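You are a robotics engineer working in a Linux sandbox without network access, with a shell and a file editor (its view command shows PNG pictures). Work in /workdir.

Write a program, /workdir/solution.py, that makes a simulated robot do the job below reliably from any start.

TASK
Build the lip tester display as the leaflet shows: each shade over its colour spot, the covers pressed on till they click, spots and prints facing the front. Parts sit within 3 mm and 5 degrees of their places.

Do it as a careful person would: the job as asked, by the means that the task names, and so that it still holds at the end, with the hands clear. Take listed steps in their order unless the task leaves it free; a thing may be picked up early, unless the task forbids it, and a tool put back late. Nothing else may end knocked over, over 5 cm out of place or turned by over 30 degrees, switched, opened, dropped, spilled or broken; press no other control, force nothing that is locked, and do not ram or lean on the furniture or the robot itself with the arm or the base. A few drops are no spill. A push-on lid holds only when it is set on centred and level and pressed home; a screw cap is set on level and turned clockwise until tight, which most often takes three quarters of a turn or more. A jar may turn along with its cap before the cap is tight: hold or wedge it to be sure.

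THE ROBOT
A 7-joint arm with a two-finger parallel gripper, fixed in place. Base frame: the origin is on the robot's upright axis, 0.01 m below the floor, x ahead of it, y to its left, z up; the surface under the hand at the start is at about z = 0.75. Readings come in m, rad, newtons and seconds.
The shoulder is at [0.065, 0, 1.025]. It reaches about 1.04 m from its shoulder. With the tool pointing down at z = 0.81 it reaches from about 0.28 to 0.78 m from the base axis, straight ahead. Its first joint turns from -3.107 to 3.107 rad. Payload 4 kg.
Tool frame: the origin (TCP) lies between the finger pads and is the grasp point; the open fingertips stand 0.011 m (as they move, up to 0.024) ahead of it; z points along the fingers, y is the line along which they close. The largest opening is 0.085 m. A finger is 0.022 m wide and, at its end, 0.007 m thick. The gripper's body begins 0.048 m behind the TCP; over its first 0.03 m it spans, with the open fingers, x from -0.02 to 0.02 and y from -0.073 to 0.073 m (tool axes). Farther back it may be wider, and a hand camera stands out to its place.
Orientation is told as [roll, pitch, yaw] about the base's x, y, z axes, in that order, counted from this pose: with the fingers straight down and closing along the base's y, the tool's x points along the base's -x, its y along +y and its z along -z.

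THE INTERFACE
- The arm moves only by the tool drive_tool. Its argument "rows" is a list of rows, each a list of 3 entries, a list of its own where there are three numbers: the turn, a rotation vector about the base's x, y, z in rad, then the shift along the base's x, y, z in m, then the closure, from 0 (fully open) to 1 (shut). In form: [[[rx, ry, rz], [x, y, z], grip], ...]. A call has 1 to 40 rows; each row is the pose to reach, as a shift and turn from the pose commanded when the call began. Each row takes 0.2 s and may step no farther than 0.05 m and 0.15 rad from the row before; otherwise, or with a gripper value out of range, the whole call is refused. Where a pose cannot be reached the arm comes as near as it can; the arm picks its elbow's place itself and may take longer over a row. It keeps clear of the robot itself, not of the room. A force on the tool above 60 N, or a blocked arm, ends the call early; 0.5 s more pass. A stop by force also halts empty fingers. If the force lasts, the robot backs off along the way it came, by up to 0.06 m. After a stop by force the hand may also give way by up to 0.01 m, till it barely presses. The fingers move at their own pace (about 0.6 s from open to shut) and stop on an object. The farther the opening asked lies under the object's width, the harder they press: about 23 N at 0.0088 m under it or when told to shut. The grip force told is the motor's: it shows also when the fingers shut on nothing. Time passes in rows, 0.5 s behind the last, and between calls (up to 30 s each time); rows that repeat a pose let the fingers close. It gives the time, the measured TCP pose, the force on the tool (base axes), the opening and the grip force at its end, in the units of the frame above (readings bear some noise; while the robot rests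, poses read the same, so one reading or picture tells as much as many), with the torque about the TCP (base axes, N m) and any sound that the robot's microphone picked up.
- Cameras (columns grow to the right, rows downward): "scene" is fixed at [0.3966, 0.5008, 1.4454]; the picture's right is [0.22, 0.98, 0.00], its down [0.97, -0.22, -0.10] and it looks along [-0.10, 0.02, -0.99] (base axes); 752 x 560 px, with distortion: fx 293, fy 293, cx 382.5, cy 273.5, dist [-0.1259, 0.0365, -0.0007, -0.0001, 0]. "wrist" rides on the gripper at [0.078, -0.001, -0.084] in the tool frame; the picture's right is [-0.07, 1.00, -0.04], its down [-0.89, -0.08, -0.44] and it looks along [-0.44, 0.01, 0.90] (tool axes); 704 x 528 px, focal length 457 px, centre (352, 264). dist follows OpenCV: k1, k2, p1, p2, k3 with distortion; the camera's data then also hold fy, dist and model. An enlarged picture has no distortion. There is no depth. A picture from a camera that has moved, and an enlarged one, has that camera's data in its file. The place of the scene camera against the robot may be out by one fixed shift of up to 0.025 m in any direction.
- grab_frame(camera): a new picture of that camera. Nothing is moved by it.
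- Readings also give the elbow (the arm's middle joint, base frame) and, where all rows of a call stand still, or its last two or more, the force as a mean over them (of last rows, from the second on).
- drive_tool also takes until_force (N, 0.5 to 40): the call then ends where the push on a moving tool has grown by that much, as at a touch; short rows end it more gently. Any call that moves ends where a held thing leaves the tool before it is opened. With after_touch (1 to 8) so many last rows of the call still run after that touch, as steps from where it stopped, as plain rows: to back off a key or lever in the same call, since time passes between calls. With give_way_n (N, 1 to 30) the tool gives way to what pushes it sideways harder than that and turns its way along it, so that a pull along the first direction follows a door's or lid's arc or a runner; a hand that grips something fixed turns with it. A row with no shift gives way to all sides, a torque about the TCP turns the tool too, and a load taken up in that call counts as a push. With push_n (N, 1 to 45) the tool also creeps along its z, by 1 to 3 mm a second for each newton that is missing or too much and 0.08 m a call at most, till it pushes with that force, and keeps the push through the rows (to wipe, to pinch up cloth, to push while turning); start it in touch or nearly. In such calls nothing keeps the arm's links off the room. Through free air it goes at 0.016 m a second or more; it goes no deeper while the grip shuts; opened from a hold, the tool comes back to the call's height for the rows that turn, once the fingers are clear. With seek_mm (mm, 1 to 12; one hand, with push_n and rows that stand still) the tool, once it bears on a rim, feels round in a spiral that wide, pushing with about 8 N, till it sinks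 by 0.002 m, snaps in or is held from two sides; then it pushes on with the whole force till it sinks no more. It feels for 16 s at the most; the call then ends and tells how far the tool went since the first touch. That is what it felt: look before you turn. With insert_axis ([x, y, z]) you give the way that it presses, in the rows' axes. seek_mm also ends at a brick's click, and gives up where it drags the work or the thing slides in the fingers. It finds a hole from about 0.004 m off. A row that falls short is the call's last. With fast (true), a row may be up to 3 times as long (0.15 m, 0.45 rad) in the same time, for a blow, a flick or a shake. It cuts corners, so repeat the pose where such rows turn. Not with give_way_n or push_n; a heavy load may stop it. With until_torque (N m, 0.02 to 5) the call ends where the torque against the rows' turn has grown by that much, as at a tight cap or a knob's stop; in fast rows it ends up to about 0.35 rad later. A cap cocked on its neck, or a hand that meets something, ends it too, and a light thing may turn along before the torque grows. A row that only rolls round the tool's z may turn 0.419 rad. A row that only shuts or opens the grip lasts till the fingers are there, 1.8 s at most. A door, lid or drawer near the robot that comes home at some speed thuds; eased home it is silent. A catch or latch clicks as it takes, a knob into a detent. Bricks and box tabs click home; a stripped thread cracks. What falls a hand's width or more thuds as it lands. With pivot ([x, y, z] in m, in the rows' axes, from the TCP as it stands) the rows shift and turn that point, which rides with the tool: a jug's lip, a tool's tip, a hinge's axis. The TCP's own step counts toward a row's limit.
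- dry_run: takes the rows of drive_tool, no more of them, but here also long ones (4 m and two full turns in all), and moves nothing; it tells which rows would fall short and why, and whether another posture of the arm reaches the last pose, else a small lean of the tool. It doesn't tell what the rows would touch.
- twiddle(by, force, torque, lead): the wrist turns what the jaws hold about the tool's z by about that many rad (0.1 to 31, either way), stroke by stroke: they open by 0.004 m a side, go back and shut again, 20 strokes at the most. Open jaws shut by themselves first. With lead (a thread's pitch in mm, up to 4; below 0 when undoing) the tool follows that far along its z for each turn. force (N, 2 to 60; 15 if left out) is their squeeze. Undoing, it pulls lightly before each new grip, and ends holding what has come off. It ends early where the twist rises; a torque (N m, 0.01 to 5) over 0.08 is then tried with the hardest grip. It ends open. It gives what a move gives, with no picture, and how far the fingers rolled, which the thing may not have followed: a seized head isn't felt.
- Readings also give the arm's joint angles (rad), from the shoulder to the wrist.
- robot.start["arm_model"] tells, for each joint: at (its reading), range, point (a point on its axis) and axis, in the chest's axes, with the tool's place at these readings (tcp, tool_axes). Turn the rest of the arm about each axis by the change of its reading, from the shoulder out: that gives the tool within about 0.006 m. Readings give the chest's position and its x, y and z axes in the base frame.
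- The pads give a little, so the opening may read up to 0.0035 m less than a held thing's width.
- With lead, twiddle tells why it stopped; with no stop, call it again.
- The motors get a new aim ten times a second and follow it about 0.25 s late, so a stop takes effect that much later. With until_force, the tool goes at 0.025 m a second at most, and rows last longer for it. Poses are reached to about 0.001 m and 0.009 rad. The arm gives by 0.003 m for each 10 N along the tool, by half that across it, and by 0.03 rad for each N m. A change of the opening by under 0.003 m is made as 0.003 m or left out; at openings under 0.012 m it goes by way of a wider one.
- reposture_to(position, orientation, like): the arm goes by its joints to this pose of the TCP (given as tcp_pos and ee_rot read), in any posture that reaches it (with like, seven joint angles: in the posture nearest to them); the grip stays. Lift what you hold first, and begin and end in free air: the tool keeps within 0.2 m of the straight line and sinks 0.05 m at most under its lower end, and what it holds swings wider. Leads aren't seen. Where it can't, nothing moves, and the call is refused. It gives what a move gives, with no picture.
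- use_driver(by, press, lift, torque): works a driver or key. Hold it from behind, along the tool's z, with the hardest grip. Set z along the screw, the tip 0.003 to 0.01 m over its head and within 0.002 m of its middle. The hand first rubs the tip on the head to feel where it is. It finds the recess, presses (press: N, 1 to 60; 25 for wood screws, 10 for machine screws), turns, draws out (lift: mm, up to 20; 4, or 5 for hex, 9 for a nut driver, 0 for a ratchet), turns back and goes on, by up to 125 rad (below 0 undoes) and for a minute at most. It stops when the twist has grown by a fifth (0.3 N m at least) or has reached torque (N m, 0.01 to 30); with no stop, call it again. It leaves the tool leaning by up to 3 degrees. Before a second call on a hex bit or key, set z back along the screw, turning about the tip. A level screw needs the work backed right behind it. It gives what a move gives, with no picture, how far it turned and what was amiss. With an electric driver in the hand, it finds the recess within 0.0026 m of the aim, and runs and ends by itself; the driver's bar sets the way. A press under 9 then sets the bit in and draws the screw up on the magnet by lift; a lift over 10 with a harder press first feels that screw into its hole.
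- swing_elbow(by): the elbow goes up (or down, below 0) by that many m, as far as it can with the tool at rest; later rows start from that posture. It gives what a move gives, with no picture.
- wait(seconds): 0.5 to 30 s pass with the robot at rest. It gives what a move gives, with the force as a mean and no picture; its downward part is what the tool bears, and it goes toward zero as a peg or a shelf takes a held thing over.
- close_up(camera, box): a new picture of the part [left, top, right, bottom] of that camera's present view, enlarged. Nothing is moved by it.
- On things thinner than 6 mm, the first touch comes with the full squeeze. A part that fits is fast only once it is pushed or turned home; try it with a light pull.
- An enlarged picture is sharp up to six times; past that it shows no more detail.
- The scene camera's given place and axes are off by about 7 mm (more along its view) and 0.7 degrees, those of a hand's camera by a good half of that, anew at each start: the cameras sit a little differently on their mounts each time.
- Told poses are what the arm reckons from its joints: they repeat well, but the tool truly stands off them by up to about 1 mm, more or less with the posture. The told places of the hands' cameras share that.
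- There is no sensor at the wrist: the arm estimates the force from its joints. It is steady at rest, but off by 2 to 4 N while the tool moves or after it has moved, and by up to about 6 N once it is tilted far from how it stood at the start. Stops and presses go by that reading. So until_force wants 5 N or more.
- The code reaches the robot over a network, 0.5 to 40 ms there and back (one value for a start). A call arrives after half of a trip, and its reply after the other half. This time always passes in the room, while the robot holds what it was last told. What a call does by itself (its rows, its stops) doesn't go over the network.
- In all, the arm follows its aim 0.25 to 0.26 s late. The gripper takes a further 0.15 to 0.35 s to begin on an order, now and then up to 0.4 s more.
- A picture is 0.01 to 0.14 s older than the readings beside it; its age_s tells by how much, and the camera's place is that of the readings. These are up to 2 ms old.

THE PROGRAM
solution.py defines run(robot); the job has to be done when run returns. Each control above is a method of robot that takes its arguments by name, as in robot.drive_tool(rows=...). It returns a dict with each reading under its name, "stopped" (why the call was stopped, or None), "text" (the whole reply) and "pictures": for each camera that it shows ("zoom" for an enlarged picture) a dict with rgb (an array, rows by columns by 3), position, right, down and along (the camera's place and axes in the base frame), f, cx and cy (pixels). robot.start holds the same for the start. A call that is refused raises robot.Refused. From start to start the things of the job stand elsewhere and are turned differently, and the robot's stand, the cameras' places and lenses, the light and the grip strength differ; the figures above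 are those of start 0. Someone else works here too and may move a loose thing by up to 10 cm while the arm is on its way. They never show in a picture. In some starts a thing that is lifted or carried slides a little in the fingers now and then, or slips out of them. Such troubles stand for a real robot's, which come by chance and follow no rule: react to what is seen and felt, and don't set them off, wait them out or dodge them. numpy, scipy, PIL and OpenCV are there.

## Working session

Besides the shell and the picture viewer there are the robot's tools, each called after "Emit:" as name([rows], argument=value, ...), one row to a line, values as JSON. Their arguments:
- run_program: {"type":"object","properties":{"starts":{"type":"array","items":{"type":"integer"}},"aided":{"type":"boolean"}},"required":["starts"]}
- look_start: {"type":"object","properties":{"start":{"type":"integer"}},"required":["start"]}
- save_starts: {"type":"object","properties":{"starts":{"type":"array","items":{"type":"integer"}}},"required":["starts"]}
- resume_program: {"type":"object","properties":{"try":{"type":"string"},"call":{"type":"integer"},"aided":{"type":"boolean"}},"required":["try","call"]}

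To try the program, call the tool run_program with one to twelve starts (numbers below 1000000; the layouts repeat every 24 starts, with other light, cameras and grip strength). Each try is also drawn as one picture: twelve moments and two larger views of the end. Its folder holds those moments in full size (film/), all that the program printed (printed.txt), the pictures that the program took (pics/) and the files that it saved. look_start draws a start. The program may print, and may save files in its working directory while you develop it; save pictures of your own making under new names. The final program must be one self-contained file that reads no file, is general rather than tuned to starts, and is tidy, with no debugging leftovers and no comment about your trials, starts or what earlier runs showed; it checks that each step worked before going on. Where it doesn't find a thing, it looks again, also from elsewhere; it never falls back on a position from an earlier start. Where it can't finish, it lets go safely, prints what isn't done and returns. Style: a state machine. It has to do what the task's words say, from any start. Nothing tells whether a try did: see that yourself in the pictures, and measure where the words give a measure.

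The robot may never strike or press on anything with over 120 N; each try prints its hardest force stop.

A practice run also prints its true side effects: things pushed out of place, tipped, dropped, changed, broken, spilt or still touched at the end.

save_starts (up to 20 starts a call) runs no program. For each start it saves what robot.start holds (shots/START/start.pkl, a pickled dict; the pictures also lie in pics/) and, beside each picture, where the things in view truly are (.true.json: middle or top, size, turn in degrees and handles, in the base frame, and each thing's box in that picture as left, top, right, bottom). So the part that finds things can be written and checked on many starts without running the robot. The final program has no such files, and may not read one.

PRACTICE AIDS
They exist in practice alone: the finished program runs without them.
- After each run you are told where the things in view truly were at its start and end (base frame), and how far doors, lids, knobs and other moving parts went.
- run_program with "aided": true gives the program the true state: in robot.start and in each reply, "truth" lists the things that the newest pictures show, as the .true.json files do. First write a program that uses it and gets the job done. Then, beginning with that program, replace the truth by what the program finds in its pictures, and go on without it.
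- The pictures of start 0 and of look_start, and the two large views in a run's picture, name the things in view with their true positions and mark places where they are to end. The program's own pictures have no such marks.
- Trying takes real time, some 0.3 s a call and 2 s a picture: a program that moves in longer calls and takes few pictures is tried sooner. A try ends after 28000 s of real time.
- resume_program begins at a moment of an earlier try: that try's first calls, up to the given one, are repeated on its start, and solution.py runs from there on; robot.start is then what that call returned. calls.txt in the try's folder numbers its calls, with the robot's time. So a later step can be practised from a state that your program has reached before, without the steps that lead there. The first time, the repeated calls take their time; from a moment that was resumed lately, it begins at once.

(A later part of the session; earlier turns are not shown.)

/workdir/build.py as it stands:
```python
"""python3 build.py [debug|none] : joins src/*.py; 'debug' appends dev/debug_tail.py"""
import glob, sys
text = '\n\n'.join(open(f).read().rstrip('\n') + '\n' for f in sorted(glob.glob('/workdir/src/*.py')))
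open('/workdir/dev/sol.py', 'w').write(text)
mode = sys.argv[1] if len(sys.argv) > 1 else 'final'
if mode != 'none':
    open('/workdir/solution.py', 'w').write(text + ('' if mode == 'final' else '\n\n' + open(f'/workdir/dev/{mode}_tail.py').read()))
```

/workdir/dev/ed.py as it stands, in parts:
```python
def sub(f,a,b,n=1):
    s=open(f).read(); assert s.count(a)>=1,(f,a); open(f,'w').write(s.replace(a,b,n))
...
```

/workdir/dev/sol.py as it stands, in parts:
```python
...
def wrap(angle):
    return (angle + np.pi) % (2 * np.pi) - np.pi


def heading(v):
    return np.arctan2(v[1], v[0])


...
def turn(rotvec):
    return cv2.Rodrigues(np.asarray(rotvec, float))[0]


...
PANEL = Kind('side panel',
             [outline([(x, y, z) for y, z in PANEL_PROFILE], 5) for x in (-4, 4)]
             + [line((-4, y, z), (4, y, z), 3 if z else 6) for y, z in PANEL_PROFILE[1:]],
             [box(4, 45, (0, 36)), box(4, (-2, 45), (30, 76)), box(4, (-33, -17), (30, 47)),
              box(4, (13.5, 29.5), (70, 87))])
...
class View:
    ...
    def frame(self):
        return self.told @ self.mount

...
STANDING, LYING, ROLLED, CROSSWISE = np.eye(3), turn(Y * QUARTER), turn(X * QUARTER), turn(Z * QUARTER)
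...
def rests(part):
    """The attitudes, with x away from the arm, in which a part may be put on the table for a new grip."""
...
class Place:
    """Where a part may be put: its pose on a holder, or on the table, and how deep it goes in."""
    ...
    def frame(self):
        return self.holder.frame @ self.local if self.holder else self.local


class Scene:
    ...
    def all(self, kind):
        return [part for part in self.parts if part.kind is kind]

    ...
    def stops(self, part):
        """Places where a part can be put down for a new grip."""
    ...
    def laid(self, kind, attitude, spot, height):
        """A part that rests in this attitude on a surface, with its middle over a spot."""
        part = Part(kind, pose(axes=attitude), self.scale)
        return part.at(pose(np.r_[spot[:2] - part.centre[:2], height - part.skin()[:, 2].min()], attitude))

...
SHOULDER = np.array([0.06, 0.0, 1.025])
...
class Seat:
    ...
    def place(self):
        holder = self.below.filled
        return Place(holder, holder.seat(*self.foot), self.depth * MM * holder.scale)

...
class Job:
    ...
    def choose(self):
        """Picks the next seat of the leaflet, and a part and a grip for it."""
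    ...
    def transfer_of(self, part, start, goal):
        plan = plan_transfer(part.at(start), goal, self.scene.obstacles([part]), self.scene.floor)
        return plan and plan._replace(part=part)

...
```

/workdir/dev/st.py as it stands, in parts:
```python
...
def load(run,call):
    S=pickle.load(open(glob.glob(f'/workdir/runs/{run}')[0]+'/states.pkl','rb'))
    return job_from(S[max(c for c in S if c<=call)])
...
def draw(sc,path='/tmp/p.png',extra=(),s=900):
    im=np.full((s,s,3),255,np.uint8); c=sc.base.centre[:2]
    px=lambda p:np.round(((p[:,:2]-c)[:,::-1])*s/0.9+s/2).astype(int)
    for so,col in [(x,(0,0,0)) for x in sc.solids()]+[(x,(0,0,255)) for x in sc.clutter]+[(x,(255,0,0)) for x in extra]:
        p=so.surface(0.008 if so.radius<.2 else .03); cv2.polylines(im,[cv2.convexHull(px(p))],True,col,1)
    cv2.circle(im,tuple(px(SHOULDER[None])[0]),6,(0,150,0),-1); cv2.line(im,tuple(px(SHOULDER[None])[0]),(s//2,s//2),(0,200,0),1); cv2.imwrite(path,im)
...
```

```bash
cd /workdir && cat src/40_scene.py
```

```text
# ---------------------------------------------------------------- colours

def tint(rgb):
    """A colour without its brightness."""
    rgb = np.asarray(rgb, float) + 4
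    return rgb / rgb.sum(-1, keepdims=True)


def pair_shades(spots, tubes):
    """For each spot the index of the tube with its shade, and how clearly (about 1) the least clear two differ."""
    spots, tubes = (np.c_[tint(rgb), 0.12 * np.log(np.sum(rgb, axis=1) + 12)] for rgb in (spots, tubes))
    order = linear_sum_assignment(((spots[:, None] - tubes) ** 2).sum(2))[1]
    steps = [a - b for a, b in itertools.combinations(np.stack([spots, tubes[order]], 1), 2)]
    return order, min((spot @ tube / (spot @ spot) for spot, tube in steps), default=1.0)


def side_colour(part, views, solids, low, high):
    """The colour of a round part's side between two heights of its drawing, or None where no view shows it."""
    samples = []
    for view in views:
        eye = apply(inverse(part.frame), view.eye)
        if np.hypot(eye[0], eye[1]) > 0.3 * abs(eye[2]):
            points = np.array([part.point(*level(heading(eye) + side) * part.kind.tubes[0][0] + Z * z)
                               for side in (-0.6, -0.3, 0.3, 0.6) for z in np.linspace(low, high, 6)])
            samples.extend(view.colours(points)[view.sees(points, solids)])
    return np.median(samples, axis=0) if len(samples) > 8 else None


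def face_colours(part, views, solids, places, normal):
    """The colours at places of a flat face in the view that shows them best, or None."""
    points, normal = np.array([part.point(*place) for place in places]), part.frame[:3, :3] @ normal
    for view in sorted(views, key=lambda v: -unit(v.eye - points.mean(0)) @ normal):
        if unit(view.eye - points.mean(0)) @ normal > 0.22 and view.sees(points, solids).all():
            return view.colours(points)
    return None


def spot_colours(bar, views, solids):
    """The colours of the spots on the bar's front: none if it is plain, None if it is not seen."""
    places = [(x + dx, -19, z) for x in POCKETS + (-80, -40, 40, 80) for dx in (-4, 0, 4) for z in (8, 9, 10)]
    colours = face_colours(bar, views, solids, places, -Y)
    if colours is None:
        return None
    colours = np.median(colours.reshape(8, 9, 3), axis=1)
    contrast = np.linalg.norm(tint(colours[:4]) - np.median(tint(colours[4:]), axis=0), axis=1)
    return list(colours[:4]) if np.median(contrast) > 0.09 else []


def whiteness(bar, solids):
    """How far its bright top and wide pockets speak for a bar being the lipstick bar."""
    wide, narrow = (fit(Part(kind, bar.frame, bar.scale), bar.views, resting(bar, 0.001), solids, 0.002).match
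                    for kind in BARS)
    points = np.array([bar.point(x, y, 18) for x in (-80, -40, 0, 40, 80) for y in (-12, 12)])
    shades = [shade for view in bar.views for shade in view.colours(points)[view.sees(points, solids)].mean(1)]
    return wide - narrow + (0.3 * np.log(np.percentile(shades, 30) / 150) if shades else 0)


def turned_over(part, axis):
    """A copy of the part, turned half round about one of its own axes through its middle."""
    return part.at(turned(part.frame, part.frame[:3, :3] @ axis * np.pi, part.centre))


def streakiness(cup, views, solids):
    """How streaky the pictures are where the cup's wands would stick out."""
    steps = [np.zeros(1)]
    for view in views:
        across = level(heading(apply(inverse(cup.frame), view.eye)) + QUARTER)
        for z in (57, 59, 61):
            points = np.array([cup.point(*across * x + Z * z) for x in range(-10, 11)])
            seen = view.sees(points, solids + cup.solids()[:1])
            steps.append(np.abs(np.diff(np.log(view.colours(points).sum(1) + 30)))[seen[1:] & seen[:-1]])
    return np.concatenate(steps).mean()


def printed_poses(card, views, solids):
    """The card's poses with lettering high on this face: none if it is plain, None if it is not seen."""
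    width, thickness, height = card.kind.solids[0].half / MM * 2
    heights = np.linspace(max(25, height * 0.6), height * 0.88, 8)
    places = [(x, -thickness / 2, z) for x in np.linspace(-0.3, 0.3, 30) * width for z in heights]
    found = []
    for trial in [card] + [turned_over(card, Y)] * (not card.upright):
        colours = face_colours(trial, views, solids, places, -Y)
        if colours is None:
            return None
        shades = np.log(colours.sum(1) + 30).reshape(-1, len(heights))
        if np.abs(np.diff(shades, axis=0)).mean(0).max() > 0.085:
            found.append(trial.frame)
    return found


# ---------------------------------------------------------------- fitting parts as they rest

def ranked(parts):
    return sorted(parts, key=lambda part: -part.match)


def best_of(parts):
    return ranked(parts)[0]


def fit_propped(part, views, solids):
    """A fitted copy of a part that lies, maybe with one end up on something."""
    views = [view for view in views if view.frames(part.centre)]
    sizes = np.ptp(part.kind.skin, axis=0)
    if part.kind.tubes:
        tilts = [np.cross(Z, part.axis) * rise + Z * yaw for rise in (0, -0.33, 0.33) for yaw in (0, -0.25, 0.25)]
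    else:
        tilts = [0 * Z] + [np.cross(Z, axis) * rise / size for axis, size in zip(part.frame[:3, :3].T, sizes)
                           for rise in (-0.048, -0.032, -0.016, 0.016, 0.032, 0.048)
                           if abs(axis[2]) < 0.7 and abs(rise) < 0.6 * size]
    ways, reach = resting(part, 0.004, 0.005, 0.2), 0.006 if part.kind.tubes else 0.012
    return best_of(fit(part.at(turned(part.frame, tilt, part.centre)), views, ways, solids, reach) for tilt in tilts)


def fit_lying(part, views, solids):
    """A fitted copy of a lying part. Shape or colour tells its top from its foot."""
    ways, height = resting(part, 0.003, 0.004, 0.1), part.kind.height / MM

    def support(trial):
        return (trial.match - 0.5) * edge_count(trial, views, solids)

    trials = [part] + [turned_over(part, X)] * (part.kind in (LIPSTICK, *BARS))
    trials = [fit_propped(trial, views, solids) for trial in trials]
    part = max(trials, key=support) if part.kind in BARS else best_of(trials)
    if part.match < 0.3:
        return part
    if part.kind in (COVER, GLOSS):
        fit(part, views, ways, solids)
        foot, top = (side_colour(part, views, solids, z, z + 2) for z in (1, height - 3))
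        if foot is not None and top is not None and (tint(top).min() < tint(foot).min()) != (part.kind is COVER):
            part = turned_over(part, X)
    elif part.kind is CUP:
        fit(part, views, ways, solids)
        other = part.at(part.seat(0, 0, 50) @ pose(axes=turn(X * np.pi)))
        part = max(part, other, key=lambda cup: streakiness(cup, views, solids))
    fit(part, views, ways, solids, 0.003)
    if part.roll:
        part.match = min(part.match, end_agreement(part, views, solids) + 0.2)
    return part


def tipped(part, axis, moves):
    """Copies of a part tipped over the edges of its foot at both ends of an axis, so far that it moves this much."""
    half = np.linalg.norm(part.kind.solids[0].half * axis)
    for side, move in itertools.product((-1, 1), moves):
        rotvec = part.frame[:3, :3] @ np.cross(Z, axis) * side * move / max(2 * half, part.kind.height)
        yield part.at(turned(part.frame, rotvec, part.point(*axis * side * half / MM)))


def fit_standing(part, views, solids, slack):
    """A fitted copy of a standing part. A card may lean in its slot."""
    trials, ways, height = [part.at(part.frame)], resting(part, slack), part.kind.height
    if part.kind in CARDS:
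        trials += tipped(part, Y, (0.004, 0.008, 0.012) if part.kind is HEADER else (0.002,))
        ways = np.vstack([ways, np.r_[-height / 2 * part.frame[:3, 1], part.frame[:3, 0]] * 0.03])
    return best_of(fit(trial, views, ways, solids, slack) for trial in trials)


def fit_askew(part, views, solids):
    """A fitted copy of a standing part whose foot may have caught on a rim, or that leans in a wide pocket."""
    ways = resting(part, 0.003, 0.003, 0.004 / np.ptp(part.kind.skin))
    axes = map(level, np.radians(np.arange(0, 180, 30 if part.kind.tubes else 90)))
    moves = (0.005, 0.01, 0.016, 0.024) + (0.033, 0.042) * bool(part.kind.tubes)
    return best_of(fit(trial, views, ways, solids, 0.006) for axis in axes for trial in tipped(part, axis, moves))


# ---------------------------------------------------------------- other things on the table

def textured_points(views):
    """Points in space from features that two views share."""
    sift, matcher, points = cv2.SIFT_create(700), cv2.BFMatcher(), [np.zeros((0, 3))]
    features = [(view, *sift.detectAndCompute(cv2.cvtColor(view.rgb, cv2.COLOR_RGB2GRAY), None)) for view in views]
    for (a, keys_a, marks_a), (b, keys_b, marks_b) in itertools.combinations(features, 2):
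        if min(len(keys_a), len(keys_b)) < 10 or not 0.08 < np.linalg.norm(a.eye - b.eye) < 0.4:
            continue
        pairs = [m for m, n in matcher.knnMatch(marks_a, marks_b, k=2) if m.distance < 0.8 * n.distance]
        if pairs:
            ray_a = a.rays(np.array([keys_a[m.queryIdx].pt for m in pairs]))
            ray_b = b.rays(np.array([keys_b[m.trainIdx].pt for m in pairs]))
            normal, base = np.cross(ray_a, ray_b), b.eye - a.eye
            depth = (np.cross(base, ray_b) * normal).sum(1) / np.maximum((normal ** 2).sum(1), 1e-9)
            good = (np.abs(unit(normal) @ base) < 0.0012) & (depth > 0.1) & (depth < 0.8)
            points.append((a.eye + depth[:, None] * ray_a)[good])
    return np.unique(np.vstack(points).round(3), axis=0)


def heaps_in(views, known, floor):
    """Groups of textured points that stand over the table and are not on a known solid."""
    points = textured_points(views)
    keep = points[:, 2] > floor + 0.012
    for solid in known:
        keep &= solid.distance(points) > 0.015
    labels = fclusterdata(points[keep], 0.07, 'distance') if keep.sum() > 1 else []
    return [points[keep][labels == label] for label in np.unique(labels)]


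def board_through(points, floor):
    """The leaning board that most of the points lie on, or None."""
    triples = points[np.random.default_rng(0).integers(len(points), size=(300, 3))]
    normals = unit(np.cross(triples[:, 1] - triples[:, 0], triples[:, 2] - triples[:, 0]))
    on = np.abs(normals @ points.T - (normals * triples[:, 0]).sum(1, keepdims=True)) < 0.004
    on &= np.abs(np.abs(normals[:, 2:]) - 0.5) < 0.2
    points = points[on[on.sum(1).argmax()]]
    if len(points) < 15 or np.ptp(points[:, 2]) < 0.06:
        return None
    middle = points.mean(0)
    normal = np.linalg.svd(points - middle, full_matrices=False)[2][2]
    normal *= np.sign(normal[2])
    across = unit(np.cross(Z, normal))
    up = np.cross(normal, across)
    foot = middle + up * (floor - middle[2]) / up[2]
    along = (points - foot) @ across / MM
    return box((along.min() - 30, along.max() + 30), (-10, 420), (-60, 2)).moved(pose(foot, np.c_[across, up, normal]))


def carton_under(points, floor):
    """The low carton whose print the points are, or None."""
    top = np.median(points, axis=0)
    if len(points) < 8 or top[2] > floor + 0.06:
        return None
    return rod(28, (floor - top[2]) / MM, 0).moved(pose(top))


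# ---------------------------------------------------------------- the table

STANDING, LYING, ROLLED, CROSSWISE = np.eye(3), turn(Y * QUARTER), turn(X * QUARTER), turn(Z * QUARTER)
FOUND = 0.5


def tumbles(kind):
    """The attitudes in which a kind of part is looked for when it does not stand as it should."""
    if kind.tubes:
        return [LYING]
    return {PANEL: [LYING, LYING.T, STANDING], HEADER: [STANDING]}.get(kind, [STANDING, ROLLED])


def rests(part):
    """The attitudes, with x away from the arm, in which a part may be put on the table for a new grip."""
    if part.kind is PANEL and not part.upright:
        return [CROSSWISE @ LYING, CROSSWISE @ LYING.T]
    if part.kind in (PANEL, *CARDS):
        return []
    return [STANDING, CROSSWISE if part.kind in (CUP, *BARS) else ROLLED]


class Place:
    """Where a part may be put: its pose on a holder, or on the table, and how deep it goes in."""

    def __init__(self, holder, frame, depth=None):
        self.holder, self.local, self.depth = holder, frame, depth or 0.0
        if holder:
            self.local = inverse(holder.frame) @ frame
            self.depth = depth or max(0.0, holder.kind.height * holder.scale - self.local[2, 3])

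    @property
    def frame(self):
        return self.holder.frame @ self.local if self.holder else self.local


class Scene:
    """All that is known about the table."""

    def __init__(self, base):
        self.base, self.parts, self.clutter, self.missed = base, [base], [], {}
        self.vacant, self.origins = [], []
        self.floor, self.scale = base.frame[2, 3], base.scale

    def all(self, kind):
        return [part for part in self.parts if part.kind is kind]

    @property
    def rack(self):
        return self.all(RACK)[0]

    @property
    def leaflets(self):
        return [solid for solid in self.clutter if not solid.round]

    def lacks(self, kind):
        return len(self.all(kind)) < STOCK[kind]

    def add(self, part, holder=None):
        part.holder = holder
        self.parts.append(part)
        return part

    def group(self, part):
        """The part and all that it carries."""
        return [part] + [p for child in self.parts if child.holder is part for p in self.group(child)]

    def move(self, part, frame):
        change = frame @ inverse(part.frame)
        for member in self.group(part):
            member.frame = change @ member.frame

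    def solids(self, but=()):
        return [solid for part in self.parts if part not in but for solid in part.solids()]

    def obstacles(self, but=()):
        table = Solid(pose(Z * (self.floor - 0.1)), (3, 3, 0.1))
        return [*self.solids(but), *self.clutter, *itertools.chain(*self.missed.values()), table]

    def holder_of(self, part):
        """The base, rack or tray that a part stands on, or None."""
        return next((holder for holder in self.parts if holder.kind in (BASE, RACK, TRAY)
                     and holder.solids()[0].distance(np.r_[part.centre[:2], holder.centre[2]]) < 0), None)

    def forget(self, part):
        self.parts = [other for other in self.parts if other not in self.group(part)]

    def miss(self, part):
        """Forgets a part that is not seen any more. The arm keeps clear of its place till it turns up."""
        self.missed[part.kind] = part.solids()
        self.forget(part)

    def lift(self, part):
        """Notes that a part has left its place, and gives that place."""
        if not part.holder:
            self.vacant += [part.point(x, 0, 0) for x in (-60, 0, 60)] if part.kind in BARS else [part.centre]
        origin, part.holder = Place(part.holder, part.frame), None
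        self.origins.append((part.kind, origin))
        return origin

    def stops(self, part):
        """Places where a part can be put down for a new grip."""
        feet = [(self.rack, (0, y, 5), yaw) for kind, y, yaw in RACK_SLOTS if kind is part.kind]
        feet += [(self.base, foot, 0.0) for kind, foot in BASE_SLOTS if kind is part.kind and not kind.tubes]
        slots = [Place(holder, holder.seat(*foot, yaw + half)) for holder, foot, yaw in feet for half in (0, np.pi)]
        spots = [Place(None, self.laid(part.kind, turn(Z * heading(spot - SHOULDER)) @ rest, spot, self.floor).frame)
                 for spot in self.vacant for rest in rests(part)]
        others = [solid for other in self.parts if other is not part for solid in other.solids()] + self.clutter

        def free(place):
            skin = part.at(place.frame).skin()
            skin = skin[skin[:, 2] > self.floor + 0.035] if place.holder else skin
            return all(solid.distance(skin).min() > (0.002 if place.holder else 0.025) for solid in others)

        def remoteness(place):
            return np.hypot(np.linalg.norm(place.frame[:2, 3]) - 0.55, 0.1 * (heading(place.frame[:2, 3]) - 0.7))

        return [place for places in (slots, spots) for place in sorted(filter(free, places), key=remoteness)[:10]]

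    def stands(self, part):
        """Places where a bar or the strip that has tumbled can be stood on end."""
        if part.upright or part.kind not in BLOCKS:
            return []
        feet = self.stops(part) if part.kind is STRIP else [
            Place(self.base, self.base.seat(0, 33, 24, yaw)) for yaw in np.arange(8) * np.pi / 4]
        ends = [self.laid(part.kind, end, np.zeros(2), 0).frame for end in (LYING, LYING.T)]
        return [Place(foot.holder, foot.frame @ end, foot.depth) for foot in feet for end in ends]

    def laid(self, kind, attitude, spot, height):
        """A part that rests in this attitude on a surface, with its middle over a spot."""
        part = Part(kind, pose(axes=attitude), self.scale)
        return part.at(pose(np.r_[spot[:2] - part.centre[:2], height - part.skin()[:, 2].min()], attitude))

    def places(self, kind, chart, count, attitude, height, by_colour=False):
        """The likeliest places of a kind of thing at a height (mm) over the table that no known part takes up."""
        yaws, solids = np.arange(0, 2 * np.pi, 2.5 * chart.cell / np.ptp(kind.skin, axis=0).max()), self.solids()
        if kind.tubes:
            yaws = [0.0] if attitude is STANDING else np.radians(np.arange(0, 360 if kind is LIPSTICK else 180, 12))
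        model = self.laid(kind, attitude, np.zeros(2), self.floor + height * MM * self.scale)
        places = chart.search(model, yaws, 2 * count + 100, by_colour)
        return itertools.islice((place for place in places if not self.taken(place, solids)), count)

    def standing(self, kind, chart, count):
        """Candidates for a thing that stands or is back where it was taken, fitted to the views, the best first."""
        heights = {COVER: (14, 0, 24), GLOSS: (5,), PANEL: (5,), HEADER: (5,), STRIP: (5,)}.get(kind, (0,))
        guesses = [Part(kind, origin.frame, self.scale) for lifted, origin in self.origins if lifted is kind]
        guesses += [part for height in heights for part in self.places(kind, chart, count, STANDING, height)]
        solids = self.solids()
        return ranked(fit(part, chart.views, resting(part, 0.003), solids) for part in guesses)

    def tumbled(self, kind, chart):
        """Candidates for a part that lies or leans, fitted to the chart's views, the best first."""
        heights = (3, 12, 24, 62, 102) if kind.tubes else (0, 12, 24, 36, 48)
        solids, guesses = self.solids(), []
        for options in itertools.product(tumbles(kind), heights, {False, bool(kind.tubes)}):
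            places = list(self.places(kind, chart, 40 if kind.tubes else 4, *options))
            guesses += places[:3] + ranked(fit(part, chart.views, resting(part, 0.003, 0.004, 0.1), solids)
                                           for part in places[3:])[:2]

        def evidence(part):
            count = edge_count(part, chart.views, solids)
            return part.match * count / (count + 60)

        return sorted((fit_lying(part, chart.views, solids) for part in guesses), key=evidence, reverse=True)

    def taken(self, part, solids):
        """Whether the part would be sunk into the table, or its middle in or against one of the solids."""
        room = 0.6 * part.kind.solids[0].half.min()
        return part.skin()[:, 2].min() < self.floor - 0.005 or any(
            np.linalg.norm(s.centre - part.centre) < s.radius + room and s.distance(part.centre) < room for s in solids)

    def adopt(self, candidates, count):
        """Adds the best of the candidates that keep clear of each other, up to a count."""
        added = []
        for part in ranked(candidates):
            if len(added) < count and part.match > FOUND and not self.taken(part, self.solids()):
                added.append(self.add(part))
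        return added
```

```bash
cd /workdir && cat dev/st.py dev/ed.py dev/mkdrop.sh dev/debug_tail.py dev/drop.py | head -220
```

```text
"""load a saved state of a run as an offline Job"""
import sys,glob,pickle,time
from sol import *
import sol
np.set_printoptions(precision=3,suppress=True,linewidth=200)
KINDS={k.name:k for k in vars(sol).values() if isinstance(k,Kind)}
def load(run,call):
    S=pickle.load(open(glob.glob(f'/workdir/runs/{run}')[0]+'/states.pkl','rb'))
    return job_from(S[max(c for c in S if c<=call)])
def job_from(s):
    P=[Part(KINDS[n],f,s['scale']) for n,f,c,h in s['parts']]
    for p,(n,f,c,h) in zip(P,s['parts']): p.colour=c; p.known=True; p.holder=None if h is None else P[h]
    sc=Scene(P[0]); sc.parts=P; sc.floor=s['floor']; sc.clutter=[Solid(*c) for c in s['clutter']]; sc.vacant=s['vacant']
    j=Job.__new__(Job); j.scene=sc; j.steps=leaflet(sc.base); j.tries=Counter(); j.homes={P[i]:f for i,f in s['homes'].items()}; j.parking=False
    for seat,i in zip(j.seats,s['seats']): seat.part=None if i is None else P[i]
    j.tool=s['tool']
    return j
def draw(sc,path='/tmp/p.png',extra=(),s=900):
    im=np.full((s,s,3),255,np.uint8); c=sc.base.centre[:2]
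    px=lambda p:np.round(((p[:,:2]-c)[:,::-1])*s/0.9+s/2).astype(int)
    for so,col in [(x,(0,0,0)) for x in sc.solids()]+[(x,(0,0,255)) for x in sc.clutter]+[(x,(255,0,0)) for x in extra]:
        p=so.surface(0.008 if so.radius<.2 else .03); cv2.polylines(im,[cv2.convexHull(px(p))],True,col,1)
    cv2.circle(im,tuple(px(SHOULDER[None])[0]),6,(0,150,0),-1); cv2.line(im,tuple(px(SHOULDER[None])[0]),(s//2,s//2),(0,200,0),1); cv2.imwrite(path,im)
def views_of(run,calls,state_call=10**6,gap=OPEN):
    from pics import picture_files,picture
    import json
    d=glob.glob(f'/workdir/runs/{run}')[0]; S=pickle.load(open(d+'/states.pkl','rb')); mount=S[min(S)]['mount']
    k=min(S); P=picture_files(run); last=max(c for c in P if c<=k)
    cam=inverse(S[k]['tool'])@View(picture(run,last),mount).told; out=[]
    for c in sorted(P):
        if c in calls:
            v=View(picture(run,c),mount); v.blockers=[s.moved(v.told@inverse(cam)) for s in finger_solids(gap)]; v.call=c; out.append(v)
    return out
def first(run):
    S=pickle.load(open(glob.glob(f'/workdir/runs/{run}')[0]+'/states.pkl','rb')); return job_from(S[min(S)])
def over(v,parts,solids=(),size=110):
    im=v.rgb.copy(); c=v.project(parts[0].centre); r=max(size/2,np.ptp(v.project(parts[0].skin()),axis=0).max()*.7); k=160/r
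    im=cv2.warpAffine(im,np.array([[k,0,160-k*c[0]],[0,k,160-k*c[1]]]),(320,320))
    for p in parts:
        for _,pts,_ in visible_edges(p,[v],solids):
            for q in (v.project(apply(p.frame,pts*p.scale))-c)*k+160: cv2.circle(im,tuple(int(x) for x in q),1,(0,255,0),-1)
    return im
def sub(f,a,b,n=1):
    s=open(f).read(); assert s.count(a)>=1,(f,a); open(f,'w').write(s.replace(a,b,n))
def cut(f,a,b,new):
    s=open(f).read(); i=s.index(a); j=s.index(b,i) if b else len(s); open(f,'w').write(s[:i]+new+s[j:])
H,K,V,C,P,A,S,J=['/workdir/src/'+n+'.py' for n in '10_head 20_kit 30_vision 40_scene 50_plan 60_arm 70_scout 80_job'.split()]
D='/workdir/dev/debug_tail.py'
#!/bin/sh
cd /workdir && python3 build.py debug && echo "CHANCE = {$1}" >> solution.py && cat dev/drop.py >> solution.py && python3 -c "import ast;ast.parse(open('/workdir/solution.py').read())"
import time, pickle, sys, traceback
np.set_printoptions(precision=1, suppress=True, linewidth=200)
_log = open('log.txt', 'w')
_S = {'truth': [], 't': 0, 'pic': 0, 'n': 0}
def LOG(*a):
    print('%4d %4d' % (_S['n'], _S['t']), *a, file=_log, flush=True)
class _Robot:
    def __init__(s, r): s.r, s.start, s.Refused = r, r.start, r.Refused; _S['truth'] = r.start.get('truth') or []
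    def __getattr__(s, name):
        def call(**kw):
            _S['n'] += 1
            r = getattr(s.r, name)(**kw)
            if r.get('pictures'): _S['truth'] = r.get('truth') or []; _S['picture'] = list(r['pictures'].values())[0]
            _S['t'] = r.get('time_s', _S['t'])
            if (r.get('stopped') and 'until_force' not in kw) or 'out of reach' in r['text'] or r.get('heard'):
                LOG('   !!', name, r.get('stopped'), r.get('heard'), 'SHORT' * ('out of reach' in r['text']), r.get('joint angles'))
            return r
        return call
_NAMES = {'side panel': 'stepped side panel', 'lipstick': 'matt lipstick', 'lip gloss': 'sealed lip gloss', 'cover': 'lipstick cover'}
def _err(part, axes=np.eye(3)):
    T = [t for t in _S['truth'] if t['name'] == _NAMES.get(part.kind.name, part.kind.name)]
    if not T: return '-'
    t = min(T, key=lambda t: np.linalg.norm(t['centre'] - part.centre))
    return 'err%s yaw %s tilt %s' % ((part.centre - t['centre']) @ axes * 1e3, '-' if part.kind.tubes else '%.1f' % np.degrees(wrap(heading(part.frame[:3, 0]) - np.radians(t['yaw']))), t['tilt'])
def _wrap(cls, name, after):
    f = getattr(cls, name)
    def g(self, *a, **k):
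        r = f(self, *a, **k); after(self, r, *a, **k); return r
    g.__name__ = name; setattr(cls, name, g)
_wrap(Scout, 'refit', lambda s, r, part, views, *a, **k: LOG('  refit', [n for n in (sys._getframe(2).f_code.co_name, sys._getframe(3).f_code.co_name) if n != 'glance'][0], part.kind.name, 'lying' * (not part.upright), len(views), '%.2f' % r.match, 'd', (r.centre - part.centre) * 1e3, _err(r)))
_wrap(Scout, 'study', lambda s, r, part: LOG('  study', part.kind.name, part.centre * 1e3, None if part.colour is None else np.round(part.colour, 3).tolist(), _err(part)))
_wrap(Scout, 'find_base', lambda s, r: LOG('base %.2f scale %.3f' % (s.scene.base.match, s.scene.scale), _err(s.scene.base)))
def _chosen(s, r):
    t = s.transfer
    if r == s.approach: LOG('CHOOSE', t.part.kind.name, s.seat.foot, 'parking' * s.parking, 'cost %.1f' % t.cost, 'width %.0f' % (t.grip.width * 1e3), 'tilt %.0f' % np.degrees(between(t.grip.frame[:3, 2], -Z)), t.grip.frame[:3, 3] * 1e3, 'lean %.0f' % np.degrees(between(t.release[:3, 2], Z)))
_wrap(Job, 'choose', _chosen)
_wrap(Job, 'pick', lambda s, r: LOG('  picked gap %.1f' % (s.arm.gap * 1e3), 'q', np.array(s.arm.joints), 'F', s.arm.force))
_wrap(Job, 'put_back', lambda s, r: LOG('NOTE PUT BACK'))
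_wrap(Scout, 'calibrate', lambda s, r: LOG('calib %.2f scale %.3f' % (s.scene.base.match, s.scene.scale), len(s.scene.base.views), _err(s.scene.base), s.mount[:3, 3] * 1e3, rotvec_of(s.mount) * 1e3, 'clutter', ''.join('Bo'[c.round] for c in s.scene.clutter)))
def _after(s, r, trouble, state):
    LOG('TROUBLE', state.__name__, trouble, '->', r and r.__name__, 'tcp', s.arm.frame[:3, 3] * 1e3, 'gap %.1f' % (s.arm.gap * 1e3))
_wrap(Job, 'after', _after)
def _over(s, r, place, *a):
    LOG('  look_over', len(r), [(t['name'][-9:], np.round(np.array(t['centre']) * 1e3).astype(int).tolist(), t['yaw'], t['tilt']) for t in _S['truth'] if t.get('tilt', 0) > 5])
_wrap(Scout, 'look_over', _over)
_align = Job.align
def align(s):
    try: return _align(s)
    finally:
        part = s.transfer.part; view = View(_S['picture'], s.scout.mount, [x.moved(s.arm.frame) for x in finger_solids(s.arm.gap)])
        LOG('  in hand: belief', _err(part), 'firm %.2f' % firmness(part, view) if part.kind.tubes else '', 'lying' * int(s.origin.frame[2, 2] < .9))
Job.align = align
_insert = Job.insert
def insert(s):
    _S['home'] = s.transfer.release @ inverse(s.transfer.part.frame) @ s.arm.frame
    try: return _insert(s)
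    finally: LOG('   down', (s.arm.frame - _S['home'])[:3, 3] * 1e3, 'F', s.arm.force, 'q', np.array(s.arm.joints))
Job.insert = insert
_seek = Arm.seek
def seek(s): LOG('   seek', (s.frame - _S['home'])[:3, 3] * 1e3); _seek(s)
Arm.seek = seek
_wrap(Job, 'slide', lambda s, r: LOG('NOTE slide', s.stroke.holder.kind.name, len(s.stroke.frames) - 1, 'from home', np.array(apart(s.stroke.holder.frame, s.homes.get(s.stroke.holder, s.stroke.holder.frame))) * [1e3, 57.3]))
_wrap(Job, 'drag', lambda s, r: LOG('NOTE drag', s.part.kind.name, s.stroke.travel * 1e3))
_wrap(Job, 'straighten', lambda s, r: r == s.release and LOG('NOTE again'))
_follow = Scout.follow
def follow(s, h, views):
    f = h.frame; _follow(s, h, views); d = np.array(apart(f, h.frame)) * [1e3, 57.3]
    if d[0] > 3: LOG('NOTE follow', h.kind.name, d)
Scout.follow = follow
_wrap(Scene, 'forget', lambda s, r, p: sys._getframe(2).f_code.co_name != 'confirm' and LOG('NOTE forget', p.kind.name, p.centre * 1e3, '%.2f' % p.match))
_wrap(Job, 'plan_regrip', lambda s, r, pairs: LOG('NOTE regrip', r, r and s.place.frame[:3, 2:].T.ravel() * [1, 1, 1, 1e3, 1e3, 1e3]))
_pair = pair_shades
def pair_shades(a, b):
    r = _pair(a, b)
    if len(a) == 4: LOG('NOTE' * int(r[1] < .5), 'clear %.2f' % r[1])
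    return r
_white = whiteness
def whiteness(*a):
    r = _white(*a); LOG('NOTE' * int(abs(r) < .15), 'white %.2f' % r); return r
_choose = Job.choose
def choose(s):
    sc = s.scene; ix = lambda p: sc.parts.index(p) if p in sc.parts else None
    _S.setdefault('states', {})[_S['n']] = dict(parts=[(p.kind.name, p.frame, p.colour, ix(p.holder)) for p in sc.parts], clutter=[(c.frame, c.half, c.round) for c in sc.clutter],
        vacant=list(sc.vacant), floor=sc.floor, scale=sc.scale, mount=s.scout.mount.copy(), seats=[ix(x.part) for x in s.seats], homes={ix(h): f for h, f in s.homes.items()}, opening=s.arm.opening, tool=s.arm.frame)
    pickle.dump(_S['states'], open('states.pkl', 'wb'))
    return _choose(s)
Job.choose = choose
def _verdict(robot):
    T = robot.grab_frame(camera='scene').get('truth')
    if not T: return
    b = [t for t in T if t['name'] == 'display base'][0]; k = max(b['size']) / 0.230
    base = Part(BASE, pose(np.array(b['centre']) - Z * 0.012 * k, turn(Z * np.radians(b['yaw']))), k); out = []
    for seat in itertools.chain(*leaflet(base)):
        p = seat.filled; C = [t for t in T if t['name'] == _NAMES.get(p.kind.name, p.kind.name)]
        if not C: continue
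        t = min(C, key=lambda t: np.linalg.norm(t['centre'] - p.centre)); e = (t['centre'] - p.centre) @ base.frame[:3, :3] * 1e3
        yaw = 0 if p.kind.tubes else np.degrees(wrap(np.radians(t['yaw'] - b['yaw'])))
        if (np.linalg.norm(e) > 2.2 or abs(yaw) > 2 or t['tilt'] > 1) and not (p.kind is COVER and np.linalg.norm(e) > 20): out.append('%s%s y%.0f t%d' % (p.kind.name, e, yaw, t['tilt']))
    LOG('NOTE VERDICT', out or 'all within 2.2 mm')
def run(robot):
    import resource
    t0 = time.time()
    try: Job(_Robot(robot)).run()
    except Exception: LOG(traceback.format_exc()); print(traceback.format_exc()[-400:])
    _verdict(robot)
    LOG('real', int(time.time() - t0), 'cpu', int(time.process_time()), 'MB', resource.getrusage(0).ru_maxrss // 1000)
# development only: lets go of parts on purpose to practise the recoveries
import zlib
_drop = {'rows': None, 'done': Counter()}
_pick = Job.pick
def pick(s):
    kind = s.transfer.part.kind
    rng = _drop.setdefault('rng', np.random.default_rng(zlib.crc32(s.scene.base.frame.tobytes())))
    _drop['rows'] = None
    if _drop['done'][kind] < (2 if kind.tubes else 1) and rng.random() < CHANCE.get(kind, 0):
        _drop['rows'] = int(rng.choice([0, 1, 2, 3, 4, 5, 6, 8, 10])); _drop['done'][kind] += 1
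    return _pick(s)
Job.pick = pick
_armfollow = Arm.follow
def _f(s, way, pace):
    k = _drop['rows']
    if k is None: return _armfollow(s, way, pace)
    _drop['rows'] = None
    if s.opening > 0: return _armfollow(s, way, pace)
    frames = rows_along(way, pace); k = min(k, max(len(frames) - 4, 0)); c = 1 - (s.gap + 0.008) / OPEN
    rows = [[rotvec_of(f @ inverse(s.frame)).tolist(), (f - s.frame)[:3, 3].tolist(), 1.0 if i < k else float(c)] for i, f in enumerate(frames[:k + 3])]
    s.note(s.robot.drive_tool(rows=rows)); s.rest(1); s.open_to(0); s.dropped = s.gap < 0.002
    LOG('NOTE DROP', k, 'gap %.1f' % (s.gap * 1e3))
    return False
Arm.follow = _f
_finish = Job.finish
def finish(s):
    if s.seat and s.seat.kind not in (PANEL, *BARS) and not s.scout.held and s.seat in s.seats:
        LOG('NOTE GIVEUP', s.seat.kind.name)
        bad = [x for x in s.seats if x.kind is s.seat.kind and not x.part]
        s.steps = [[x for x in st if x not in bad and x.below not in bad] for st in s.steps]
        return s.choose
    return _finish(s)
Job.finish = finish
```

```bash
cd /workdir/dev && export OMP_NUM_THREADS=1 && python3 ../build.py none && cat > /tmp/t.py <<'E'
from st import *
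j=load('043_start54',199); j.jostled=False; j.scout=None
sc=j.scene
print('vacant',sc.vacant, 'floor', sc.floor)
for p in sc.all(PANEL): print(p.frame, p.upright, p.roll, p.holder and p.holder.kind.name)
t=time.time(); r=j.choose(); print(r, time.time()-t)
draw(sc)
E
PYTHONPATH=$PYTHONPATH:. python3 /tmp/t.py; grep -n "NOTE\|TROUBLE\|CHOOSE" ../runs/043_start54/log.txt | head -30
```

```text
vacant [] floor 0.749353479808336
[[-1.     0.013  0.     0.401]
 [-0.013 -1.     0.     0.325]
 [ 0.     0.     1.     0.757]
 [ 0.     0.     0.     1.   ]] True 0.0 display base
[[-0.001  0.528 -0.849  0.711]
 [ 0.002 -0.849 -0.528  0.321]
 [-1.    -0.002 -0.     0.754]
 [ 0.     0.     0.     1.   ]] False 0.0 None
<bound method Job.drag of <sol.Job object at 0x7f72cd9d9010>> 0.3899691104888916
43: 152  256 CHOOSE side panel (-95, 10, 8)  cost 1.2 width 47 tilt 32 [ 6.1 21.6 84.4] lean 0
49: 163  274 NOTE DROP 5 gap 0.0
50: 163  274 NOTE forget side panel [609.8 449.9 930.2] 0.00
51: 163  274 TROUBLE carry the side panel slipped out of the fingers -> recover tcp [610.7 427.7 971. ] gap 0.0
73: 173  288 NOTE forget lipstick [700.  266.6 783.5] 0.18
81: 183  322 CHOOSE side panel (95, 10, 8)  cost 1.4 width 47 tilt 24 [-4.7 21.6 76.4] lean 0
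90: 199  348 NOTE regrip False False
91: 199  348 CHOOSE side panel (-95, 10, 8)  cost 0.1 width 47 tilt 0 [ 0.  21.6 73.8] lean 0
99: 214  374 NOTE regrip False False
100: 214  374 CHOOSE side panel (95, 10, 8)  cost 0.1 width 47 tilt 0 [ 0.  21.6 73.8] lean 0
109: 230  395 NOTE regrip False False
110: 230  395 CHOOSE side panel (-95, 10, 8)  cost 0.1 width 47 tilt 0 [ 0.  21.6 73.8] lean 0
118: 245  416 NOTE regrip False False
119: 245  416 CHOOSE side panel (95, 10, 8)  cost 0.1 width 47 tilt 0 [ 0.  21.6 73.8] lean 0
128: 261  437 NOTE regrip False False
129: 261  437 CHOOSE side panel (-95, 10, 8)  cost 0.1 width 47 tilt 0 [ 0.  21.6 73.8] lean 0
137: 276  458 NOTE regrip False False
138: 276  458 CHOOSE side panel (95, 10, 8)  cost 0.1 width 47 tilt 0 [ 0.  21.6 73.8] lean 0
147: 292  478 NOTE regrip False False
148: 292  478 CHOOSE side panel (-95, 10, 8)  cost 0.1 width 47 tilt 0 [ 0.  21.6 73.8] lean 0
156: 307  499 NOTE regrip False False
157: 307  499 CHOOSE side panel (95, 10, 8)  cost 0.1 width 47 tilt 0 [ 0.  21.6 73.8] lean 0
165: 322  520 NOTE regrip False False
166: 322  520 CHOOSE side panel (-95, 10, 8)  cost 0.1 width 47 tilt 0 [ 0.  21.6 73.8] lean 0
173: 336  541 NOTE regrip False False
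174: 336  541 CHOOSE side panel (95, 10, 8)  cost 0.1 width 47 tilt 0 [ 0.  21.6 73.8] lean 0
182: 351  562 NOTE regrip False False
183: 351  562 CHOOSE side panel (-95, 10, 8)  cost 0.1 width 47 tilt 0 [ 0.  21.6 73.8] lean 0
190: 365  583 NOTE regrip False False
191: 365  583 CHOOSE side panel (95, 10, 8)  cost 0.1 width 47 tilt 0 [ 0.  21.6 73.8] lean 0
```

View /tmp/p.png

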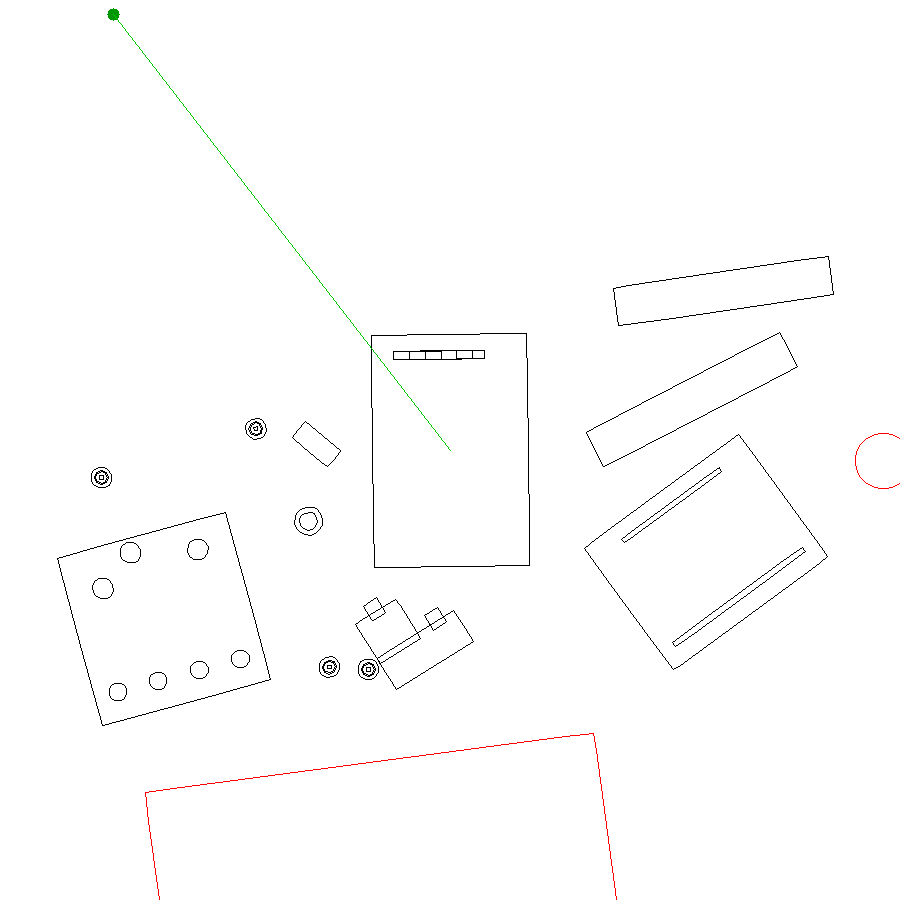

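```bash
cd /workdir/dev && export OMP_NUM_THREADS=1 && cat > /tmp/e.py <<'E'
from ed import *
sub(C,"""        spots = [Place(None, self.laid(part.kind, turn(Z * heading(spot - SHOULDER)) @ rest, spot, self.floor).frame)
                 for spot in self.vacant for rest in rests(part)]
""","""        middles = [(a.centre + b.centre) / 2 for a, b in itertools.combinations(self.parts, 2) if part.kind is PANEL]
        spots = [Place(None, self.laid(part.kind, turn(Z * heading(spot - SHOULDER)) @ rest, spot, self.floor).frame)
                 for spot in self.vacant + middles for rest in rests(part)]
""")
E
PYTHONPATH=$PYTHONPATH:. python3 /tmp/e.py && python3 ../build.py none && cat > /tmp/t.py <<'E'
from st import *
j=load('043_start54',199); j.jostled=False; j.scout=None
sc=j.scene
p=[p for p in sc.all(PANEL) if not p.upright][0]
t=time.time(); st=sc.stops(p); print(len(st), time.time()-t)
for s in st: print(s.holder and s.holder.kind.name, s.frame[:3,3], bool(j.transfer_of(p,p.frame,s.frame)), [bool(j.transfer_of(p,s.frame,x.place.frame)) for x in j.steps[0]])
t=time.time(); r=j.choose(); print(r, time.time()-t)
E
PYTHONPATH=$PYTHONPATH:. python3 /tmp/t.py
```

```text
7 0.1377565860748291
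display base [0.592 0.328 0.757] False [True, True]
display base [0.592 0.328 0.757] False [True, True]
panel rack [0.581 0.58  0.755] False [False, True]
panel rack [0.581 0.58  0.755] False [True, True]
panel rack [0.612 0.603 0.755] False [False, True]
panel rack [0.612 0.603 0.755] False [True, True]
None [0.505 0.022 0.753] True [False, False]
<bound method Job.drag of <sol.Job object at 0x7f635903d010>> 1.0677127838134766
```

```bash
cd /workdir/dev && export OMP_NUM_THREADS=1 && cat > /tmp/t.py <<'E'
from st import *
j=load('043_start54',199); j.jostled=False; j.scout=None
sc=j.scene
p=[p for p in sc.all(PANEL) if not p.upright][0]
st=sc.stops(p)
print(st[-1].frame, [bool(j.transfer_of(p,st[-1].frame,x.frame)) for x in st[:-1]])
for spot in ([.505,.022,0],[.3,.3,0],[.4,.17,0],[.42,.1,0],[.68,.36,0]):
  for rest in (LYING,LYING.T):
    for yaw in range(0,360,45):
        f=sc.laid(PANEL,turn(Z*(heading(spot-SHOULDER)+np.radians(yaw)))@rest,np.array(spot),sc.floor).frame
        print(spot,'top dir %.0f'%np.degrees(wrap(heading(f[:3,2])-heading(spot-SHOULDER))),'xup',round(f[2,0]),int(bool(j.transfer_of(p,p.frame,f))),[int(bool(j.transfer_of(p,f,x.frame))) for x in st[:-1]])
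print([ (r@Z).round() for r in rests(p)])
E
PYTHONPATH=$PYTHONPATH:. python3 /tmp/t.py
```

```text
[[-0.    -0.989 -0.146  0.505]
 [ 0.    -0.146  0.989  0.022]
 [-1.     0.     0.     0.753]
 [ 0.     0.     0.     1.   ]] [False, False, False, False, False, False]
[0.505, 0.022, 0] top dir 0 xup -1 0 [0, 0, 0, 0, 0, 0]
[0.505, 0.022, 0] top dir 45 xup -1 1 [0, 0, 0, 0, 0, 0]
[0.505, 0.022, 0] top dir 90 xup -1 1 [0, 0, 0, 0, 0, 0]
[0.505, 0.022, 0] top dir 135 xup -1 1 [0, 0, 0, 0, 0, 0]
[0.505, 0.022, 0] top dir 180 xup -1 1 [0, 0, 0, 0, 0, 0]
[0.505, 0.022, 0] top dir -135 xup -1 1 [0, 0, 0, 0, 0, 0]
[0.505, 0.022, 0] top dir -90 xup -1 1 [0, 0, 0, 0, 0, 0]
[0.505, 0.022, 0] top dir -45 xup -1 0 [0, 0, 0, 0, 0, 0]
[0.505, 0.022, 0] top dir -180 xup 1 0 [0, 0, 0, 0, 0, 0]
[0.505, 0.022, 0] top dir -135 xup 1 0 [0, 0, 0, 0, 0, 0]
[0.505, 0.022, 0] top dir -90 xup 1 0 [0, 0, 0, 0, 0, 0]
[0.505, 0.022, 0] top dir -45 xup 1 0 [0, 0, 0, 0, 0, 0]
[0.505, 0.022, 0] top dir -0 xup 1 0 [0, 0, 0, 0, 0, 0]
[0.505, 0.022, 0] top dir 45 xup 1 0 [0, 0, 0, 0, 0, 0]
[0.505, 0.022, 0] top dir 90 xup 1 0 [0, 0, 0, 0, 0, 0]
[0.505, 0.022, 0] top dir 135 xup 1 0 [0, 0, 0, 0, 0, 0]
[0.3, 0.3, 0] top dir 0 xup -1 0 [0, 0, 0, 0, 0, 0]
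[0.3, 0.3, 0] top dir 45 xup -1 1 [0, 0, 0, 0, 0, 0]
[0.3, 0.3, 0] top dir 90 xup -1 1 [0, 0, 0, 0, 0, 0]
[0.3, 0.3, 0] top dir 135 xup -1 1 [0, 0, 0, 0, 0, 0]
[0.3, 0.3, 0] top dir -180 xup -1 1 [0, 0, 0, 0, 0, 0]
[0.3, 0.3, 0] top dir -135 xup -1 1 [0, 0, 0, 0, 0, 0]
[0.3, 0.3, 0] top dir -90 xup -1 1 [0, 0, 0, 0, 0, 0]
[0.3, 0.3, 0] top dir -45 xup -1 1 [0, 0, 0, 0, 0, 0]
[0.3, 0.3, 0] top dir -180 xup 1 0 [0, 0, 0, 0, 0, 0]
[0.3, 0.3, 0] top dir -135 xup 1 0 [0, 0, 0, 0, 0, 0]
[0.3, 0.3, 0] top dir -90 xup 1 0 [0, 0, 0, 0, 0, 0]
[0.3, 0.3, 0] top dir -45 xup 1 0 [0, 0, 0, 0, 0, 0]
[0.3, 0.3, 0] top dir 0 xup 1 0 [0, 0, 0, 0, 0, 0]
[0.3, 0.3, 0] top dir 45 xup 1 0 [0, 0, 0, 0, 0, 0]
[0.3, 0.3, 0] top dir 90 xup 1 0 [0, 0, 0, 0, 0, 0]
[0.3, 0.3, 0] top dir 135 xup 1 0 [0, 0, 0, 0, 0, 0]
[0.4, 0.17, 0] top dir 0 xup -1 0 [0, 0, 0, 0, 0, 0]
[0.4, 0.17, 0] top dir 45 xup -1 1 [0, 0, 0, 0, 0, 0]
[0.4, 0.17, 0] top dir 90 xup -1 1 [0, 0, 0, 0, 0, 0]
[0.4, 0.17, 0] top dir 135 xup -1 1 [0, 0, 0, 0, 0, 0]
[0.4, 0.17, 0] top dir 180 xup -1 1 [0, 0, 0, 0, 0, 0]
[0.4, 0.17, 0] top dir -135 xup -1 1 [0, 0, 0, 0, 0, 0]
[0.4, 0.17, 0] top dir -90 xup -1 1 [0, 0, 0, 0, 0, 0]
[0.4, 0.17, 0] top dir -45 xup -1 1 [0, 0, 0, 0, 0, 0]
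[0.4, 0.17, 0] top dir -180 xup 1 0 [0, 0, 0, 0, 0, 0]
[0.4, 0.17, 0] top dir -135 xup 1 0 [0, 0, 0, 0, 0, 0]
[0.4, 0.17, 0] top dir -90 xup 1 0 [0, 0, 0, 0, 0, 0]
[0.4, 0.17, 0] top dir -45 xup 1 0 [0, 0, 0, 0, 0, 0]
[0.4, 0.17, 0] top dir 0 xup 1 0 [0, 0, 0, 0, 0, 0]
[0.4, 0.17, 0] top dir 45 xup 1 0 [0, 0, 0, 0, 0, 0]
[0.4, 0.17, 0] top dir 90 xup 1 0 [0, 0, 0, 0, 0, 0]
[0.4, 0.17, 0] top dir 135 xup 1 0 [0, 0, 0, 0, 0, 0]
[0.42, 0.1, 0] top dir 0 xup -1 0 [0, 0, 0, 0, 0, 0]
[0.42, 0.1, 0] top dir 45 xup -1 1 [0, 0, 0, 0, 0, 0]
[0.42, 0.1, 0] top dir 90 xup -1 1 [0, 0, 0, 0, 0, 0]
[0.42, 0.1, 0] top dir 135 xup -1 1 [0, 0, 0, 0, 0, 0]
[0.42, 0.1, 0] top dir -180 xup -1 1 [0, 0, 0, 0, 0, 0]
[0.42, 0.1, 0] top dir -135 xup -1 1 [0, 0, 0, 0, 0, 0]
[0.42, 0.1, 0] top dir -90 xup -1 1 [0, 0, 0, 0, 0, 0]
[0.42, 0.1, 0] top dir -45 xup -1 0 [0, 0, 0, 0, 0, 0]
[0.42, 0.1, 0] top dir -180 xup 1 0 [0, 0, 0, 0, 0, 0]
[0.42, 0.1, 0] top dir -135 xup 1 0 [0, 0, 0, 0, 0, 0]
[0.42, 0.1, 0] top dir -90 xup 1 0 [0, 0, 0, 0, 0, 0]
[0.42, 0.1, 0] top dir -45 xup 1 0 [0, 0, 0, 0, 0, 0]
[0.42, 0.1, 0] top dir 0 xup 1 0 [0, 0, 0, 0, 0, 0]
[0.42, 0.1, 0] top dir 45 xup 1 0 [0, 0, 0, 0, 0, 0]
[0.42, 0.1, 0] top dir 90 xup 1 0 [0, 0, 0, 0, 0, 0]
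[0.42, 0.1, 0] top dir 135 xup 1 0 [0, 0, 0, 0, 0, 0]
[0.68, 0.36, 0] top dir 0 xup -1 0 [0, 0, 0, 0, 0, 0]
[0.68, 0.36, 0] top dir 45 xup -1 1 [0, 0, 0, 0, 0, 0]
[0.68, 0.36, 0] top dir 90 xup -1 1 [0, 0, 0, 0, 0, 0]
[0.68, 0.36, 0] top dir 135 xup -1 1 [0, 0, 0, 0, 0, 0]
[0.68, 0.36, 0] top dir -180 xup -1 1 [0, 0, 0, 0, 0, 0]
[0.68, 0.36, 0] top dir -135 xup -1 1 [0, 0, 0, 0, 0, 0]
[0.68, 0.36, 0] top dir -90 xup -1 0 [0, 0, 0, 0, 0, 0]
[0.68, 0.36, 0] top dir -45 xup -1 0 [0, 0, 0, 0, 0, 0]
[0.68, 0.36, 0] top dir -180 xup 1 0 [0, 0, 0, 0, 0, 0]
[0.68, 0.36, 0] top dir -135 xup 1 0 [0, 0, 0, 0, 0, 0]
[0.68, 0.36, 0] top dir -90 xup 1 0 [0, 0, 0, 0, 0, 0]
[0.68, 0.36, 0] top dir -45 xup 1 0 [0, 0, 0, 0, 0, 0]
[0.68, 0.36, 0] top dir 0 xup 1 0 [0, 0, 0, 0, 0, 0]
[0.68, 0.36, 0] top dir 45 xup 1 0 [0, 0, 0, 0, 0, 0]
[0.68, 0.36, 0] top dir 90 xup 1 0 [0, 0, 0, 0, 0, 0]
[0.68, 0.36, 0] top dir 135 xup 1 0 [0, 0, 0, 0, 0, 0]
[array([0., 1., 0.]), array([-0., -1.,  0.])]
```

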